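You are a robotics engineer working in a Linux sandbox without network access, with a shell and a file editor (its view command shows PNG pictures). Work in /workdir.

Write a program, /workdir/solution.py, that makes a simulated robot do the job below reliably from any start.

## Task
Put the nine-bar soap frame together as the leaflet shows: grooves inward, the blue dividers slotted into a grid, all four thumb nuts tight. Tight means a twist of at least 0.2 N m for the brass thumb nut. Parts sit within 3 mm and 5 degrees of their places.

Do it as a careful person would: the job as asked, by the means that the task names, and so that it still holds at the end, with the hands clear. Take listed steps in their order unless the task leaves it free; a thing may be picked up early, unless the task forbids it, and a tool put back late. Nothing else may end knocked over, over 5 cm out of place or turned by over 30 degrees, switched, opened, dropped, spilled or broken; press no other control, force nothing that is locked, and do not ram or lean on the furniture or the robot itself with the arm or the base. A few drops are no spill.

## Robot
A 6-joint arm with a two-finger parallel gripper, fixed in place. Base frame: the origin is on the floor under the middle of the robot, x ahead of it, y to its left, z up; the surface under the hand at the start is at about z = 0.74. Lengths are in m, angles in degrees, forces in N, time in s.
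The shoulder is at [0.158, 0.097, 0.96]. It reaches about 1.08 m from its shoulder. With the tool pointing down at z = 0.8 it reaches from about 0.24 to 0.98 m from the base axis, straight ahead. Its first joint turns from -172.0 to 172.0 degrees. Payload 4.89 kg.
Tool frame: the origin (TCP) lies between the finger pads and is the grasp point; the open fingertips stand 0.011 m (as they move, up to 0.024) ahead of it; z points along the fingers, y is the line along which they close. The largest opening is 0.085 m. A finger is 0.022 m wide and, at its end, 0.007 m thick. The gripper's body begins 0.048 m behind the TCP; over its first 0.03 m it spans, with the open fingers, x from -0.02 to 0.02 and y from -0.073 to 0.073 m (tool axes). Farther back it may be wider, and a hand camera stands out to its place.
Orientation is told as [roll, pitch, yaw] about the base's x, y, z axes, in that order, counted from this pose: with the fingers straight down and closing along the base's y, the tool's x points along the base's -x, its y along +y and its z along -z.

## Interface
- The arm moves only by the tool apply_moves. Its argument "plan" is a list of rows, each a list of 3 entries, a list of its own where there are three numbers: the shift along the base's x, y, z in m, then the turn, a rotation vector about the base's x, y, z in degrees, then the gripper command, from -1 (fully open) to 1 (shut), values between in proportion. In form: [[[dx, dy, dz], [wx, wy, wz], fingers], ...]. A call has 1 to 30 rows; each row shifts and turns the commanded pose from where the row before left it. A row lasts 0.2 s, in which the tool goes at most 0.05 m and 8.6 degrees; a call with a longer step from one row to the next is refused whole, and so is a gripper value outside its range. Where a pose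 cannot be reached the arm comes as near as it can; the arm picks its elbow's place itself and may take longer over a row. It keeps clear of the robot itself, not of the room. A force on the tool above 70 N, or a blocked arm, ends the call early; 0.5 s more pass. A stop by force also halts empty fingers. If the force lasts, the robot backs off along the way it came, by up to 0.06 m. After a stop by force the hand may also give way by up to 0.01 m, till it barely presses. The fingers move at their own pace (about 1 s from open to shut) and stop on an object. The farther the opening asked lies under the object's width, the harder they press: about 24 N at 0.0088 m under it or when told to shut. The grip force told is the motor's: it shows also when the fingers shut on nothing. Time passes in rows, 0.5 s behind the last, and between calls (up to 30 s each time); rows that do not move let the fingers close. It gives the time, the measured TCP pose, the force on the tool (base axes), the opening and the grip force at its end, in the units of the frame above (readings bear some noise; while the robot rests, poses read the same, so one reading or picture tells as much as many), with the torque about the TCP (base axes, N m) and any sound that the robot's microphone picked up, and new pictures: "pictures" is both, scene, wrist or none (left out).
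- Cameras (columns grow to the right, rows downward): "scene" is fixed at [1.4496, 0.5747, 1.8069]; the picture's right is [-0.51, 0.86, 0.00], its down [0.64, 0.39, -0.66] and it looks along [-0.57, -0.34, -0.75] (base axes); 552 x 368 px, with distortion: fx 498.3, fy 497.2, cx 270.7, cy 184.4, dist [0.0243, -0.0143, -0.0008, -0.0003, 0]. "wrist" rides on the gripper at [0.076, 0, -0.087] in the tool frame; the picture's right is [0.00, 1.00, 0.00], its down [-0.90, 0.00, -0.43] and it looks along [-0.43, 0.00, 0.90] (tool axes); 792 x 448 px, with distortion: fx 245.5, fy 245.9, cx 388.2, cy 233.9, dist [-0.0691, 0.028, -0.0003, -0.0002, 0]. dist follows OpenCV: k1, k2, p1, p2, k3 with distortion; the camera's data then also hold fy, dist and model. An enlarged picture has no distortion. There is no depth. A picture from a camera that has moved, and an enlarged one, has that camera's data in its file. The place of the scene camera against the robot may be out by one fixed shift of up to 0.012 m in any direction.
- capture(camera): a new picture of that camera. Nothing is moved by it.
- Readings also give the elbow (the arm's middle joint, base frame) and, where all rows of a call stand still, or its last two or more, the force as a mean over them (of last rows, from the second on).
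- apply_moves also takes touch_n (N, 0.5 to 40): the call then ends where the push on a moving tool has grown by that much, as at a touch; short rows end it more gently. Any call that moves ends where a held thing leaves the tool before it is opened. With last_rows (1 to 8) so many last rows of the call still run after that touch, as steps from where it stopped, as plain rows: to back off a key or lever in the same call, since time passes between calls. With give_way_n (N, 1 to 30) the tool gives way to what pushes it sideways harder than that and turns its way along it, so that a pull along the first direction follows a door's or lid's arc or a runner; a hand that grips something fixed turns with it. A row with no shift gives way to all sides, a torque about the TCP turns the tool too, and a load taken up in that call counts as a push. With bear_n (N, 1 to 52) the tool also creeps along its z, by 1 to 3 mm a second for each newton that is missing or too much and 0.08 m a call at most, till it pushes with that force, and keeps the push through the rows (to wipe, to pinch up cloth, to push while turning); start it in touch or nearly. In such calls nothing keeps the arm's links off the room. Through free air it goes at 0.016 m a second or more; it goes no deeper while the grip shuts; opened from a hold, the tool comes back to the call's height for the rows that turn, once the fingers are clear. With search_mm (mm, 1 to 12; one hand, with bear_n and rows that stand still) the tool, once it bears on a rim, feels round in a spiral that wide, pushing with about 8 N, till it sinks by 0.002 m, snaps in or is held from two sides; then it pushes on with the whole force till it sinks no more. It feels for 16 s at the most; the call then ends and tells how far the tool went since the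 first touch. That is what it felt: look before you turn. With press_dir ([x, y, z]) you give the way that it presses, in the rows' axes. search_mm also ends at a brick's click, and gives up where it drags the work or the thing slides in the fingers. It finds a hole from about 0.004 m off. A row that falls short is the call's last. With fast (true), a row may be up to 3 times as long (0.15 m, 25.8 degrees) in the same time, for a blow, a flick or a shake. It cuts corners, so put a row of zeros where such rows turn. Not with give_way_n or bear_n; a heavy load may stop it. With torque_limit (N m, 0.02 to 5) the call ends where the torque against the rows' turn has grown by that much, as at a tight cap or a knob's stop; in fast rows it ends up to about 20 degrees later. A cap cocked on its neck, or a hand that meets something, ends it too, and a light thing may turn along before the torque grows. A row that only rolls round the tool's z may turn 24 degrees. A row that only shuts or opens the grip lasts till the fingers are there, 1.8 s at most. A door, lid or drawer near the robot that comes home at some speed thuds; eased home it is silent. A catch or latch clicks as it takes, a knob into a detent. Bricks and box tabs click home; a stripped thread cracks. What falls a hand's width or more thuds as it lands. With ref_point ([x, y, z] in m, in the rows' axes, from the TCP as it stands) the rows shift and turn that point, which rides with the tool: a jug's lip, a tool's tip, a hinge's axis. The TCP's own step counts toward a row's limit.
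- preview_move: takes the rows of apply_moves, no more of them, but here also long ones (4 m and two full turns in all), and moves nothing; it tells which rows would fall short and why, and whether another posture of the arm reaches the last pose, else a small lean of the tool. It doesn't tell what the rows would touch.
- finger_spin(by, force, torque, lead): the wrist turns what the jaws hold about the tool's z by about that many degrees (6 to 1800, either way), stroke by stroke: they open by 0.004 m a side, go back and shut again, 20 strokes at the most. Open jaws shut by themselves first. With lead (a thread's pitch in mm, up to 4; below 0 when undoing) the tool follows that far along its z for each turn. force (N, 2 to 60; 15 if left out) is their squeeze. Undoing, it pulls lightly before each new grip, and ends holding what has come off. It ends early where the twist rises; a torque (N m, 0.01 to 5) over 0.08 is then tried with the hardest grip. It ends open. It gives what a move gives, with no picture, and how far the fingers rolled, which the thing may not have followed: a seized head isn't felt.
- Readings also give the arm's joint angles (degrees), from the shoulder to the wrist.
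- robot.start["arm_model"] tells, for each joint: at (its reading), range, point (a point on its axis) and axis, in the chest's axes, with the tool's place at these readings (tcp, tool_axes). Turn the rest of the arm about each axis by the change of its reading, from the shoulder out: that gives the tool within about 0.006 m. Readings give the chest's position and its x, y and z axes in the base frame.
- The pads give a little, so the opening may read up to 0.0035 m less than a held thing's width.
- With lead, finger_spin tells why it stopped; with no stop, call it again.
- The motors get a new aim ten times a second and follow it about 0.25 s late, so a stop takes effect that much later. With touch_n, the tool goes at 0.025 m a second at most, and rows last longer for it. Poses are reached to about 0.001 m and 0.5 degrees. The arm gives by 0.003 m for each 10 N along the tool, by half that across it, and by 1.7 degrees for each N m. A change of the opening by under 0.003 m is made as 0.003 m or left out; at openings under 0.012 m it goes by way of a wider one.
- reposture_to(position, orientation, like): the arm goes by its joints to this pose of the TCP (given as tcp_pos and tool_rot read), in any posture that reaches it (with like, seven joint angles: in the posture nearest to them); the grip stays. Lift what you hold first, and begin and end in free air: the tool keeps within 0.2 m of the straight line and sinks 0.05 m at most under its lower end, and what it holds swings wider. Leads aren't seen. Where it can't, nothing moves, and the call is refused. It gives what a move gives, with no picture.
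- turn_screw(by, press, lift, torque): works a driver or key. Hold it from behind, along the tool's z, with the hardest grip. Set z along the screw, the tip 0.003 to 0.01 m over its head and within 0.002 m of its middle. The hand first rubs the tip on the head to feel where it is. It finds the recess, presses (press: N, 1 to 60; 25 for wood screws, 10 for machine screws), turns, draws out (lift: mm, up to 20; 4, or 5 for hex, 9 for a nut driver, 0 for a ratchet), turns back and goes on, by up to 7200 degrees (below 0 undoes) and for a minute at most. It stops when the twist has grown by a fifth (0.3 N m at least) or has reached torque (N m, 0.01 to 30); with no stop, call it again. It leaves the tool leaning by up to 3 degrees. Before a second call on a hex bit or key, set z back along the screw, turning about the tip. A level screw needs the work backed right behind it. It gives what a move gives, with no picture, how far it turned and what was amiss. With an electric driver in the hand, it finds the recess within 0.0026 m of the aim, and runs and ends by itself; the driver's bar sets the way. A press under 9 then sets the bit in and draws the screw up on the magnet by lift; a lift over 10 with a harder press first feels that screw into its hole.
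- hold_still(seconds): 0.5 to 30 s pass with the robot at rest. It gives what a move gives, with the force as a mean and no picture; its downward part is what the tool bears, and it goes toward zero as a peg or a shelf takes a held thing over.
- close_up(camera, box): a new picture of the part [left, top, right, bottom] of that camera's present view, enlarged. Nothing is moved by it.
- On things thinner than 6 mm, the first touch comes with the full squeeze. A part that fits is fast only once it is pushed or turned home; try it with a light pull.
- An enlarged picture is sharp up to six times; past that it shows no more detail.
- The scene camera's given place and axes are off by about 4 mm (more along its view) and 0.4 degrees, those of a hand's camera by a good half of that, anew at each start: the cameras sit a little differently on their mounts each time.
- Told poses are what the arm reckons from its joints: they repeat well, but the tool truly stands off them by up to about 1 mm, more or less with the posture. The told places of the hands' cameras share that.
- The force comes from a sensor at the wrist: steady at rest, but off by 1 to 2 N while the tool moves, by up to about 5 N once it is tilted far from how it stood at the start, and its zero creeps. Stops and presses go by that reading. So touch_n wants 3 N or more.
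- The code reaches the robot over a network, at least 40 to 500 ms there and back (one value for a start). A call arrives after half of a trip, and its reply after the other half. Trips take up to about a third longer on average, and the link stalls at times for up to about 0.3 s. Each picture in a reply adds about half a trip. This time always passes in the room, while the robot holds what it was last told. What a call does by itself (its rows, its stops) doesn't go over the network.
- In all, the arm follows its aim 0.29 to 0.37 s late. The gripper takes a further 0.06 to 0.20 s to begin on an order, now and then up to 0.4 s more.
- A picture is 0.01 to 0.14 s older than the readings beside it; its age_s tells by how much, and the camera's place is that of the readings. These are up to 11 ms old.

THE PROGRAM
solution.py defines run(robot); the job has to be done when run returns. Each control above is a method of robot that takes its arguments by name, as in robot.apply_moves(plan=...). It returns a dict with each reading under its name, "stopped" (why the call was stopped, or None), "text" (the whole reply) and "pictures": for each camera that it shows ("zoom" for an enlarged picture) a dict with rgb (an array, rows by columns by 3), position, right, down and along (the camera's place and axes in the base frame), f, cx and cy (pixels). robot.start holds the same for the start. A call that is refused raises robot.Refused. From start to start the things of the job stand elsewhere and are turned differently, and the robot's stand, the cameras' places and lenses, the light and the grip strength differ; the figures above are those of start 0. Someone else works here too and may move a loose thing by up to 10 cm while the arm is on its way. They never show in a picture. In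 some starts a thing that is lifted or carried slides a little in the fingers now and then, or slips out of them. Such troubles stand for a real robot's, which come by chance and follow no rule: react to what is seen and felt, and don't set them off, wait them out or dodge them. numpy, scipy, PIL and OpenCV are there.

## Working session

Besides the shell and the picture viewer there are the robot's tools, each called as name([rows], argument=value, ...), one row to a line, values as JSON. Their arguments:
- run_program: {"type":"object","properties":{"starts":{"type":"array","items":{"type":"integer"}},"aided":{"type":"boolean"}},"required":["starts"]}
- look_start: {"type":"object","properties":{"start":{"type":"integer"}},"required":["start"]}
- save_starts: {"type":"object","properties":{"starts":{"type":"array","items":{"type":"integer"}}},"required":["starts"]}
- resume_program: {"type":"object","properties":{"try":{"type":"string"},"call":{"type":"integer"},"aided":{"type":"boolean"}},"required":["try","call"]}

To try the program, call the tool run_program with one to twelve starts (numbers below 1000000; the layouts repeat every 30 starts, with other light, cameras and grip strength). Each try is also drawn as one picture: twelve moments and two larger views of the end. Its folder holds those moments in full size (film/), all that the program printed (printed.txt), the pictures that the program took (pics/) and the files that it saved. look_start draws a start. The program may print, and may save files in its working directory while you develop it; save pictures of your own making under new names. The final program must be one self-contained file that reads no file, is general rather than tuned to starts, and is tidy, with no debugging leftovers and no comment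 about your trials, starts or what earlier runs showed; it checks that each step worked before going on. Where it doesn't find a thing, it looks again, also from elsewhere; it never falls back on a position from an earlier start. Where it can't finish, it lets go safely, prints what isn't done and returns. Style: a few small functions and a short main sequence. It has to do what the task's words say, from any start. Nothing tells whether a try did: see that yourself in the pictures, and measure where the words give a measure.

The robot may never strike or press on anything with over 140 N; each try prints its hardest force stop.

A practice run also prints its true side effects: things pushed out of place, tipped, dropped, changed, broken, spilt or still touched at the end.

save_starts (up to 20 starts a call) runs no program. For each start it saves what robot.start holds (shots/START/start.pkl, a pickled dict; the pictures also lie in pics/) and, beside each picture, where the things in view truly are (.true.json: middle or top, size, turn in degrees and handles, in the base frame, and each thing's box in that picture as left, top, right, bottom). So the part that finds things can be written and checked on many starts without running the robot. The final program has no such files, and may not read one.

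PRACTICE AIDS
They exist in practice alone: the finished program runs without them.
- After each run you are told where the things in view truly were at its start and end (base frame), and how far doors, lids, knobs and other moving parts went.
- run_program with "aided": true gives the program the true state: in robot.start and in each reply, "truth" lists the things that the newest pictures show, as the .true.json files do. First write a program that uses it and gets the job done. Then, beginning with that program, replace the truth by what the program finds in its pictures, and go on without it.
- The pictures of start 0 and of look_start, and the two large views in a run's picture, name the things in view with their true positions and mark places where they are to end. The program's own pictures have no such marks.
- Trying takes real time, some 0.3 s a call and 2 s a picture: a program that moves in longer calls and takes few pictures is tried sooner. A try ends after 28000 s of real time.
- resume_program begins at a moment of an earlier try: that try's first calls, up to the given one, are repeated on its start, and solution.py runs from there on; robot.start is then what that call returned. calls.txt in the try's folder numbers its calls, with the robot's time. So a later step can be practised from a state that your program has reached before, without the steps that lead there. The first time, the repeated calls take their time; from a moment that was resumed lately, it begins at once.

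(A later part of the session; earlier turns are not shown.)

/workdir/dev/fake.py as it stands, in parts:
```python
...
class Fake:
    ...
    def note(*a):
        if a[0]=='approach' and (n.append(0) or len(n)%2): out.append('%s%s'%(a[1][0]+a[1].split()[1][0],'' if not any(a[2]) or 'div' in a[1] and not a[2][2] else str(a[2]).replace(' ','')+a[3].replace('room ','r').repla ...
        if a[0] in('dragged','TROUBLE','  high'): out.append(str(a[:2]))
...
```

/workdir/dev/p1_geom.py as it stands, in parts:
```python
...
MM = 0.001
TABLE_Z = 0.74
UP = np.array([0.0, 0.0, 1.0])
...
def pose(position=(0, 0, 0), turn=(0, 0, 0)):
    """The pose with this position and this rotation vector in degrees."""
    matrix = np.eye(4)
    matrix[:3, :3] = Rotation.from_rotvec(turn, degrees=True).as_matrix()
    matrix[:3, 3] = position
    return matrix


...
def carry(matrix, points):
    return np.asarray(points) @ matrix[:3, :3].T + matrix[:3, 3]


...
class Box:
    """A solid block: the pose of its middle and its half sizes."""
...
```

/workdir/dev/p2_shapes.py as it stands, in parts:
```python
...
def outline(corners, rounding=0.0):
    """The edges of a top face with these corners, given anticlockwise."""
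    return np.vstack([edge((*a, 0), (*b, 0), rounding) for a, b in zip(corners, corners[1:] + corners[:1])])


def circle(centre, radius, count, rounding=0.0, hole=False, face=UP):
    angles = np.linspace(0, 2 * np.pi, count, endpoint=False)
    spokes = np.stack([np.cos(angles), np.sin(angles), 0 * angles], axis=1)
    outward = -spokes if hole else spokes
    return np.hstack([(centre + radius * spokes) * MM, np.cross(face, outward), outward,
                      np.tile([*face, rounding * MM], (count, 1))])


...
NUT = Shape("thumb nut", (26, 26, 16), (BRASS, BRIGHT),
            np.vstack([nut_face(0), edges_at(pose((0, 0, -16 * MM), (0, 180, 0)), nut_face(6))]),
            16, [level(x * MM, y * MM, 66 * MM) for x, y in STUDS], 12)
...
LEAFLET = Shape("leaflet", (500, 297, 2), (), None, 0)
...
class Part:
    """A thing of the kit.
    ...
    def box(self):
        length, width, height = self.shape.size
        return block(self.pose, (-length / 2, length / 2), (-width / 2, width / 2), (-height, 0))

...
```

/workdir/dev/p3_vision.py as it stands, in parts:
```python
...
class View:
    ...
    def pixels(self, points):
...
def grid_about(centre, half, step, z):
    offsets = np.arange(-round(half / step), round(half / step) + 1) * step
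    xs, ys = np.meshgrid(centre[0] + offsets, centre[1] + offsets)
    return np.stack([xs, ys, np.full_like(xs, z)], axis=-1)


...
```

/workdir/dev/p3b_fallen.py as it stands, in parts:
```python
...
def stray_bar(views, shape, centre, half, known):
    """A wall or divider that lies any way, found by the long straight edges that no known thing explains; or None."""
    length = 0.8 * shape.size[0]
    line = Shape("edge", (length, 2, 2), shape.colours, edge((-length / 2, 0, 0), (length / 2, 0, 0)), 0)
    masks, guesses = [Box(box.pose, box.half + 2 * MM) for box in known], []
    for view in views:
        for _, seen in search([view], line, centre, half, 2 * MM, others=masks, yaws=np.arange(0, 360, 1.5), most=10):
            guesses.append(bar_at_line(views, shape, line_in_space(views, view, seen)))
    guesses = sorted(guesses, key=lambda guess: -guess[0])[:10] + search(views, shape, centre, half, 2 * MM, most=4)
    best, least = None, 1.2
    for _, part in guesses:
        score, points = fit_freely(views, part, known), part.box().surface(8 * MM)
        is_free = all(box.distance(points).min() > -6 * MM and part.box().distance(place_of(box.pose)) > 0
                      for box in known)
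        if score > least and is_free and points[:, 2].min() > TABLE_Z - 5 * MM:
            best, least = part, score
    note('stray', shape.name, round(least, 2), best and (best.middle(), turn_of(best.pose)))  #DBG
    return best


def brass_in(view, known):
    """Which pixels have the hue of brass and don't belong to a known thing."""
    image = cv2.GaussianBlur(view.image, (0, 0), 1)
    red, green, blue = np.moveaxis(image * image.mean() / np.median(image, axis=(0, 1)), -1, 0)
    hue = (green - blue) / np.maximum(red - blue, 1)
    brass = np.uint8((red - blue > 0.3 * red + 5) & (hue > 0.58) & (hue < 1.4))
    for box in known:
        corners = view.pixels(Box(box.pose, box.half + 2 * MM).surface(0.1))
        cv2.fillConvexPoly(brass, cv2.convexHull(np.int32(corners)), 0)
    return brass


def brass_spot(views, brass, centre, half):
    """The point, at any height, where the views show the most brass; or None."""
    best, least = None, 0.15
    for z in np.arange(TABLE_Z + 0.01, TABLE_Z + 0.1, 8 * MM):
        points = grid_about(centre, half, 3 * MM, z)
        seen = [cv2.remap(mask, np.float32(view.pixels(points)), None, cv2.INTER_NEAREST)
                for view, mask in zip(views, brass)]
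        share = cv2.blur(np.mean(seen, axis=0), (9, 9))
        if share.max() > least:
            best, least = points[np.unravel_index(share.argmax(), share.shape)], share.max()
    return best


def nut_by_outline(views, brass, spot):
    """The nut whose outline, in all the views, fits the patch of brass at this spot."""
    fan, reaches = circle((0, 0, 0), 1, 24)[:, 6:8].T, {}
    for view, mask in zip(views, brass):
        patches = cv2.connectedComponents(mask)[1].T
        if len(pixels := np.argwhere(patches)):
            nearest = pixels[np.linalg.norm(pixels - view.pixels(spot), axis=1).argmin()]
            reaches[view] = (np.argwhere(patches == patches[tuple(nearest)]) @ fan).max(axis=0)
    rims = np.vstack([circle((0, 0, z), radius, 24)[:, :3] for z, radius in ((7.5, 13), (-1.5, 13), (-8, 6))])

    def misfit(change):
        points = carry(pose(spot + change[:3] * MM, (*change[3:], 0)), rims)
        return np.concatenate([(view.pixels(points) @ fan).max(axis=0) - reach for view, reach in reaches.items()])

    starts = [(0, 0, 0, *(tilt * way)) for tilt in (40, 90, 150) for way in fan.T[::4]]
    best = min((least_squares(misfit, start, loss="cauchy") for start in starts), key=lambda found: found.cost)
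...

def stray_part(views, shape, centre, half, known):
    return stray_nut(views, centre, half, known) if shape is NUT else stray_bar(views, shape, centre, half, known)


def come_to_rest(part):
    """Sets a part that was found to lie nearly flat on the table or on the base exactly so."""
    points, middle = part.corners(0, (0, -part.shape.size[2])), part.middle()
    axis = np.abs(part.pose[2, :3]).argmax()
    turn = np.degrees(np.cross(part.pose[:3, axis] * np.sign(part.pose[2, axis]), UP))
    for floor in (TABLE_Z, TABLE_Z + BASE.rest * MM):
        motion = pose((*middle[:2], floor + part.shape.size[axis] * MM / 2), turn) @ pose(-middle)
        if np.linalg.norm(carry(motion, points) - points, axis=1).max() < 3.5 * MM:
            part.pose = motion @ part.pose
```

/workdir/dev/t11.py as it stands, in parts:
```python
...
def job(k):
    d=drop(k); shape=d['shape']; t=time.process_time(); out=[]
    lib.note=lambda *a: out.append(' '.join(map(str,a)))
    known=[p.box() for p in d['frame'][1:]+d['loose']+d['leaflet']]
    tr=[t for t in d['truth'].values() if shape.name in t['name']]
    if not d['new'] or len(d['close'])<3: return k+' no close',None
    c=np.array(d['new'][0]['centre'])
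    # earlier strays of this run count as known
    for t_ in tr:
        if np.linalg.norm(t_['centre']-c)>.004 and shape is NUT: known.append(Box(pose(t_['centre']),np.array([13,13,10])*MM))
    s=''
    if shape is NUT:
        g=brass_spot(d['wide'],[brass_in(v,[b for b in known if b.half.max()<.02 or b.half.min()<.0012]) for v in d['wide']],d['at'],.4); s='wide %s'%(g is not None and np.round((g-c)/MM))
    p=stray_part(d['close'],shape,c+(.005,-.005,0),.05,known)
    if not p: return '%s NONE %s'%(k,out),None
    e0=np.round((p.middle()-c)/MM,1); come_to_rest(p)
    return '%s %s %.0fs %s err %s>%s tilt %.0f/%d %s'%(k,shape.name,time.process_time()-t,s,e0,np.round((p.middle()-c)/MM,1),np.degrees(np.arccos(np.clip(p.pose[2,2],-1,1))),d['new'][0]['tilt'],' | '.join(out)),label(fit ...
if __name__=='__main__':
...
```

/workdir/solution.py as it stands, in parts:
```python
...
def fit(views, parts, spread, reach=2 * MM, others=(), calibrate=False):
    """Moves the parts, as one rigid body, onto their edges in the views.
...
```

View /workdir/pics/m3.png

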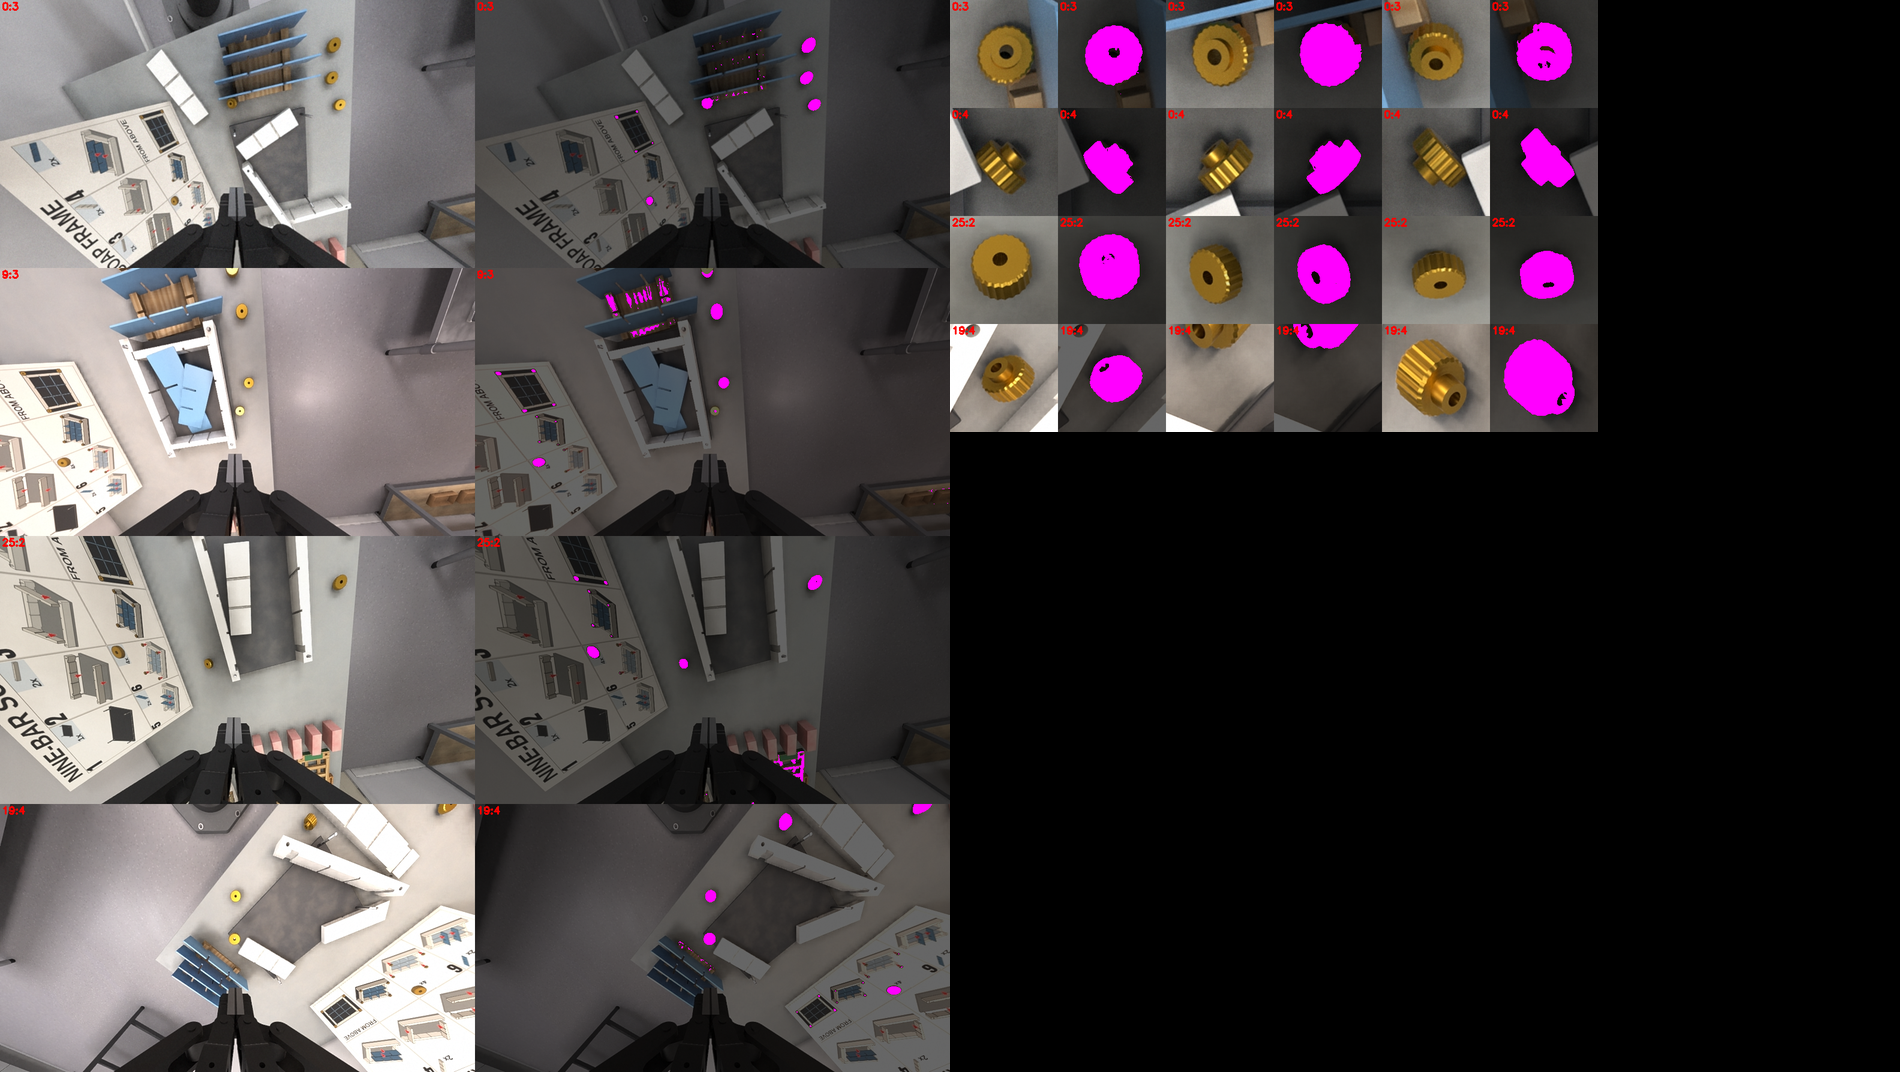

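```bash
cd /workdir/dev; python3 - <<'E'
s=open('p3b_fallen.py').read()
a=s.index('def brass_in'); b=s.index('def come_to_rest')
s=s[:a]+'''def brass_in(view, known):
    """For each pixel: how yellow it is, and how red. Known nuts and those in the leaflet count as grey."""
    image = cv2.GaussianBlur(view.image, (0, 0), 1) * view.image.mean() / np.median(view.image, axis=(0, 1))
    for part in (part for part in known if part.shape in (NUT, LEAFLET)):
        corners = view.pixels(part.corners(2, (2, -part.shape.size[2])))
        cv2.fillConvexPoly(image, cv2.convexHull(np.int32(corners)), (0, 0, 0))
    return image @ np.float32([-1, 2, -1]), image @ np.float32([1, 0, -1])


def brass_spot(views, centre, half, known):
    """The point, at any height, where the views show the most brass; or None."""
    brass = [np.clip(np.minimum(*brass_in(view, known)) / 20 - 0.75, 0, 1) for view in views]
    best, least = None, 0.15
    for z in np.arange(TABLE_Z + 0.01, TABLE_Z + 0.1, 8 * MM):
        points = grid_about(centre, half, 3 * MM, z)
        seen = [cv2.remap(image, np.float32(view.pixels(points)), None, cv2.INTER_NEAREST)
                for view, image in zip(views, brass)]
        share = cv2.blur(np.mean(seen, axis=0), (9, 9))
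        if share.max() > least:
            best, least = points[np.unravel_index(share.argmax(), share.shape)], share.max()
    return best


def nut_by_outline(views, spot, known):
    """The nut whose outline, in all the views, fits the patch of brass at this spot."""
    fan, reaches = circle((0, 0, 0), 1, 24)[:, 6:8].T, {}
    for view in views:
        yellow, red = brass_in(view, known)
        patches = cv2.connectedComponents(np.uint8((red > 22) & (yellow > 0.16 * red)))[1].T
        if len(pixels := np.argwhere(patches)):
            nearest = pixels[np.linalg.norm(pixels - view.pixels(spot), axis=1).argmin()]
            reaches[view] = (np.argwhere(patches == patches[tuple(nearest)]) @ fan).max(axis=0)
    rims = np.vstack([circle((0, 0, z), radius, 24)[:, :3] for z, radius in ((7.5, 13), (-1.5, 13), (-8, 6))])

    def misfit(change):
        points = carry(pose(spot + change[:3] * MM, (*change[3:], 0)), rims)
        return np.concatenate([(view.pixels(points) @ fan).max(axis=0) - reach for view, reach in reaches.items()])

    starts = [(0, 0, 0, *(tilt * way)) for tilt in (40, 90, 150) for way in fan.T[::4]]
    best = min((least_squares(misfit, start, loss="cauchy") for start in starts), key=lambda found: found.cost)
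    note('outline', round(best.cost), best.x)  #DBG
    return Part(NUT, pose(spot + best.x[:3] * MM, (*best.x[3:], 0)) @ pose((0, 0, 8 * MM)))


def stray_nut(views, centre, half, known):
    """A thumb nut that lies any way, or None. Its upper face tells which way up it is; on its side, its outline."""
    if (spot := brass_spot(views, centre, half, known)) is None:
        return None
    outlined = nut_by_outline(views, spot, known)
    for start in (pose(spot + 3 * MM * UP), outlined.pose):
        ways = [Part(NUT, start), Part(NUT, start @ pose((0, 0, -10 * MM), (0, 180, 0)))]
        matches = [fit(views, [way], (5, 5, 5, 0.01, 0.01, 0.01), 5 * MM, [part.box() for part in known]).mean()
                   for way in ways]
        note('stray nut', spot, np.array(matches))  #DBG
        if max(matches) > 0.75:
            return ways[np.argmax(matches)]
    return outlined


'''+s[b:]
s=s.replace('''    masks, guesses = [Box(box.pose, box.half + 2 * MM) for box in known], []
''','''    known = [part.box() for part in known]
    masks, guesses = [Box(box.pose, box.half + 2 * MM) for box in known], []
''')
s=s.replace("def come_to_rest",'''def stray_part(views, shape, centre, half, known):
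    return stray_nut(views, centre, half, known) if shape is NUT else stray_bar(views, shape, centre, half, known)


def come_to_rest''')
open('p3b_fallen.py','w').write(s)
s=open('t11.py').read()
s=s.replace("known=[p.box() for p in d['frame'][1:]+d['loose']+d['leaflet']]","known=d['frame'][1:]+d['loose']+d['leaflet']")
s=s.replace("known.append(Box(pose(t_['centre']),np.array([13,13,10])*MM))","known.append(Part(NUT,pose(np.add(t_['centre'],(0,0,.008)))))")
s=s.replace("g=brass_spot(d['wide'],[brass_in(v,[b for b in known if b.half.max()<.02 or b.half.min()<.0012]) for v in d['wide']],d['at'],.4)","g=brass_spot(d['wide'],d['at'],.4,known)")
s=s.replace("[p],known,sc=1","[p],[k_.box() for k_ in known],sc=1")
open('t11.py','w').write(s)
E
python3 t11.py nut; python3 t11.py bar
```

```text
0:3 thumb nut 1s wide [-1. -1. -2.] err [0.1 0.  1.4]>[0.1 0.  1.4] tilt 158/159 outline 21 [   1.13   -1.35    4.34 -158.18    6.57] | stray nut [0.49 0.   0.75] [0.58 0.57] | stray nut [0.49 0.   0.75] [1.   0.73]
0:4 thumb nut 1s wide [ 2.  3. -3.] err [-0.4  0.3  2.2]>[-0.4  0.3  2.2] tilt 92/89 outline 20 [ -2.38  -3.71   5.18 -56.54  72.19] | stray nut [0.53 0.14 0.75] [0.47 0.46] | stray nut [0.53 0.14 0.75] [0. 0.]
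0:5 thumb nut 1s wide [ 2.  2. -5.] err [-0.4  0.8  0.5]>[-0.4  0.8  0.5] tilt 0/0 outline 26 [  0.41  -0.4    5.09  97.68 145.85] | stray nut [0.57 0.13 0.78] [0.99 0.85]
6:4 thumb nut 1s wide [ 1.  1. -6.] err [ 0.5  1.  -0.1]>[0.5 1.  0. ] tilt 0/0 outline 19 [ -0.85   0.77   1.23  19.89 -13.27] | stray nut [0.9  0.02 0.77] [1.   0.85]
6:5 thumb nut 1s wide [ 2. -1. -6.] err [0.2 0.3 0.2]>[0.2 0.3 0. ] tilt 0/0 outline 16 [ -1.12  -1.3    1.4   -6.7  -14.93] | stray nut [0.92 0.   0.77] [1.   0.88]
6:6 thumb nut 1s wide [  3.   2. -14.] err [-0.   0.   0.8]>[-0.  0.  0.] tilt 0/0 outline 16 [ 0.74  0.22  9.72 24.57  9.2 ] | stray nut [ 0.86 -0.02  0.76] [1.   0.97]
9:3 thumb nut 1s wide [1. 1. 2.] err [-0.4  0.3  0.8]>[-0.4  0.3 -0. ] tilt 0/0 outline 27 [-2.25 -1.27  0.69 -7.38 -3.42] | stray nut [0.87 0.02 0.75] [1.   0.91]
9:4 thumb nut 1s wide [ 1. -1.  2.] err [-0.1  0.2  0.4]>[-0.1  0.2  0. ] tilt 0/0 outline 11 [   1.08   -0.88    7.15   93.33 -150.16] | stray nut [0.64 0.05 0.75] [0.99 0.98]
9:5 thumb nut 1s wide [-0.  2.  2.] err [-0.7  0.6  1.2]>[-0.7  0.6  0. ] tilt 180/180 outline 12 [ 0.04 -1.   -4.3  -6.23  4.01] | stray nut [0.7  0.04 0.75] [0.79 0.98]
12:2 thumb nut 1s wide [-2. -0.  2.] err [-0.6 -0.5 -0.6]>[-0.6 -0.5  0. ] tilt 0/0 outline 10 [  0.45  -1.33   5.95 172.54   4.36] | stray nut [0.77 0.19 0.75] [1.   0.96]
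16:2 thumb nut 1s wide [1. 2. 2.] err [-0.1  0.6  0.8]>[-0.1  0.6  0. ] tilt 180/180 outline 12 [ 0.93 -0.47 -5.73 -4.14 -0.48] | stray nut [ 0.51 -0.24  0.75] [0.82 1.  ]
16:3 thumb nut 1s wide [1. 2. 2.] err [-0.1  0.4 -0.2]>[-0.1  0.4  0. ] tilt 0/0 outline 13 [ 0.65 -1.01  0.45 -2.6   1.71] | stray nut [ 0.67 -0.31  0.75] [1.   0.92]
16:4 thumb nut 1s wide [-2.  1.  2.] err [-0.2  0.7 -0. ]>[-0.2  0.7 -0. ] tilt 0/0 outline 15 [  0.86  -0.36  14.64 -99.34 144.61] | stray nut [ 0.43 -0.44  0.76] [1.   0.96]
18:2 thumb nut 1s wide [2. 2. 2.] err [0.6 1.3 1.1]>[0.6 1.3 0. ] tilt 0/0 outline 18 [   1.38    0.47   -1.1  -176.49   35.76] | stray nut [0.46 0.47 0.76] [1.   0.96]
18:3 thumb nut 1s wide [2. 4. 2.] err [0.8 1.5 2.2]>[0.8 1.5 0. ] tilt 180/180 outline 17 [-1.06  0.77 -3.53  2.43 -2.54] | stray nut [0.35 0.49 0.75] [0.82 0.99]
18:4 thumb nut 1s wide [ 0.  3. 10.] err [1.3 1.8 0.9]>[1.3 1.8 0. ] tilt 0/0 outline 6 [  -0.76    0.97    6.49 -179.36    6.27] | stray nut [0.4  0.44 0.75] [1.   0.91]
19:4 thumb nut 1s wide [-6.  2. -3.] err [-2.5  0.5  3.3]>[-2.5  0.5  3.3] tilt 110/90 outline 95 [ 1.55 -3.46  6.35 76.34 79.79] | stray nut [0.45 0.29 0.75] [0.59 0.55] | stray nut [0.45 0.29 0.75] [0. 0.]
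19:5 thumb nut 1s wide [ 1. -1.  2.] err [ 0.2 -1.2  0.2]>[ 0.2 -1.2  0. ] tilt 0/0 outline 13 [   1.32    0.53    6.56 -173.    -10.89] | stray nut [0.63 0.12 0.75] [1.   0.95]
25:2 thumb nut 1s wide [-0. -2.  0.] err [ 0.7 -0.3  1.7]>[ 0.7 -0.3  1.7] tilt 34/37 outline 12 [-1.21  1.93  1.94 34.48  0.76] | stray nut [ 0.87 -0.13  0.75] [0.43 0.45] | stray nut [ 0.87 -0.13  0.75] [1.   0.58]
25:3 thumb nut 1s wide [  0.  -1. -14.] err [-0.4 -0.6  1.1]>[-0.4 -0.6  0. ] tilt 0/0 outline 17 [ 0.58 -1.51  9.06  1.42  2.02] | stray nut [0.71 0.08 0.76] [1.   0.84]
25:4 thumb nut 1s wide [ 1. -0.  2.] err [-0.1  0.2  1.1]>[-0.1  0.2  0. ] tilt 180/180 outline 43 [  0.79   1.47  -5.76 142.44   9.46] | stray nut [0.81 0.14 0.76] [0.88 1.  ]
0:0 long wall 13s  err [-109.6  -94.5   36.7]>[-109.6  -94.5   36.7] tilt 8/0 stray long wall 1.8 (array([0.79, 0.04, 0.8 ]), array([ 0.15, -7.74, 18.04]))
0:1 end wall 8s  err [-0.6  0.6  1.5]>[-0.6  0.6  0.5] tilt 90/90 stray end wall 1.91 (array([0.59, 0.06, 0.76]), array([-77.03,  55.35, -55.26]))
0:2 end wall 8s  err [-0.5  0.8  0.9]>[-0.5  0.8  0.5] tilt 90/90 stray end wall 1.87 (array([ 0.43, -0.11,  0.75]), array([  18.48, -117.85, -117.46]))
6:0 long wall 13s  err [0.7 0.1 1.1]>[0.7 0.1 0. ] tilt 90/90 stray long wall 1.87 (array([ 0.98, -0.02,  0.75]), array([-70.2 ,  65.12, -66.69]))
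6:1 long wall 13s  err [0.6 0.2 0.7]>[ 0.6  0.2 -0. ] tilt 90/90 stray long wall 1.56 (array([1.09, 0.03, 0.75]), array([-67.4 ,  71.12, -72.  ]))
6:2 end wall 8s  err [0.2 0.6 1.5]>[0.2 0.6 0.5] tilt 90/90 stray end wall 1.92 (array([ 0.73, -0.  ,  0.76]), array([ 66.59, -73.9 , -73.47]))
9:0 long divider 11s  err [-34.9 -13.4  -6.8]>[-34.9 -13.4  -6.8] tilt 0/8 stray long divider 1.83 (array([ 0.61, -0.11,  0.78]), array([  0.06,   0.03, -84.83]))
9:1 long divider 11s  err [-1.6  0.1  2. ]>[-1.6  0.1  2. ] tilt 15/14 stray long divider 1.71 (array([ 0.8 , -0.08,  0.82]), array([-0.96, 14.51,  6.94]))
9:2 short divider 11s  err [-1.9 -0.7  1.5]>[-1.9 -0.7  1.5] tilt 0/4 stray short divider 1.87 (array([ 0.57, -0.11,  0.78]), array([  0.04,   0.04, -85.66]))
12:0 end wall 10s  err [ 0.4 -1.1 -0.2]>[ 0.4 -1.1 -0.2] tilt 88/89 stray end wall 1.83 (array([0.6 , 0.03, 0.79]), array([ 57.19, -72.3 , -52.2 ]))
12:1 end wall 10s  err [-0.4 -1.  -0.3]>[-0.4 -1.  -0.3] tilt 20/20 stray end wall 1.84 (array([0.64, 0.02, 0.81]), array([-15.68, -16.28, -91.01]))
16:0 end wall 9s  err [-1.2  0.5  0.6]>[-1.2  0.5  0.5] tilt 90/90 stray end wall 1.87 (array([ 0.51, -0.64,  0.75]), array([ -32.18,  109.92, -107.49]))
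16:1 end wall 9s  err [ 0.3 -0.4  0.6]>[ 0.3 -0.4  0.6] tilt 19/19 stray end wall 1.74 (array([ 0.45, -0.49,  0.81]), array([ -8.09, -17.08, -21.9 ]))
18:0 long divider 10s  err [1.  0.8 1.3]>[1.  0.8 1.3] tilt 0/0 stray long divider 1.85 (array([0.61, 0.65, 0.78]), array([-0.1 ,  0.12, 89.33]))
18:1 short divider 11s  err [-70.4  29.    0.9]>[-70.4  29.    0.9] tilt 0/0 stray short divider 1.45 (array([0.61, 0.68, 0.78]), array([-0.15,  0.15, 89.47]))
19:0 long wall 14s  err [ 0.4 -0.4  1. ]>[ 0.4 -0.4  0. ] tilt 0/0 stray long wall 1.66 (array([0.54, 0.35, 0.78]), array([   0.28,   -0.2 , -106.88]))
19:1 long wall 14s  err [ 0.1 -0.4  0.9]>[ 0.1 -0.4  0. ] tilt 90/90 stray long wall 1.85 (array([0.46, 0.4 , 0.75]), array([-79.96, -44.62,  46.08]))
19:2 end wall 9s  err [-0.2 -0.5  0.8]>[-0.2 -0.5  0.5] tilt 90/90 stray end wall 1.89 (array([0.75, 0.22, 0.76]), array([ 52.17, -91.42, -90.96]))
19:3 end wall 9s  err [ 0.3 -0.8  0.9]>[ 0.3 -0.8  0.9] tilt 102/78 stray end wall 1.87 (array([0.65, 0.43, 0.76]), array([60.33, 96.35, 72.29]))
25:0 end wall 10s  err [ 0.8 -0.3  0.4]>[ 0.8 -0.3  0.5] tilt 90/90 stray end wall 1.88 (array([ 0.52, -0.1 ,  0.75]), array([-90.21,  -3.23,   3.22]))
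25:1 end wall 9s  err [ 0.7 -0.2  1. ]>[ 0.7 -0.2  0.5] tilt 90/90 stray end wall 1.89 (array([ 0.74, -0.02,  0.76]), array([  9.86, 122.2 , 122.91]))
27:0 long divider 13s  err [0.8 1.1 0.4]>[0.8 1.1 0.4] tilt 14/14 stray long divider 1.8 (array([0.81, 0.01, 0.81]), array([ -21.67,   -0.36, -175.82]))
27:1 long divider 13s  err [ 0.9 -0.7  0.3]>[ 0.9 -0.7  0.3] tilt 90/90 stray long divider 1.9 (array([ 0.61, -0.03,  0.77]), array([-72.54,  63.26, -63.64]))
27:2 NONE ['stray short divider 1.2 None']
27:3 short divider 11s  err [ 0.5 -0.5 -0.3]>[ 0.5 -0.5 -0.3] tilt 82/81 stray short divider 1.86 (array([ 0.63, -0.01,  0.79]), array([-83.33,   7.18, -33.92]))
```

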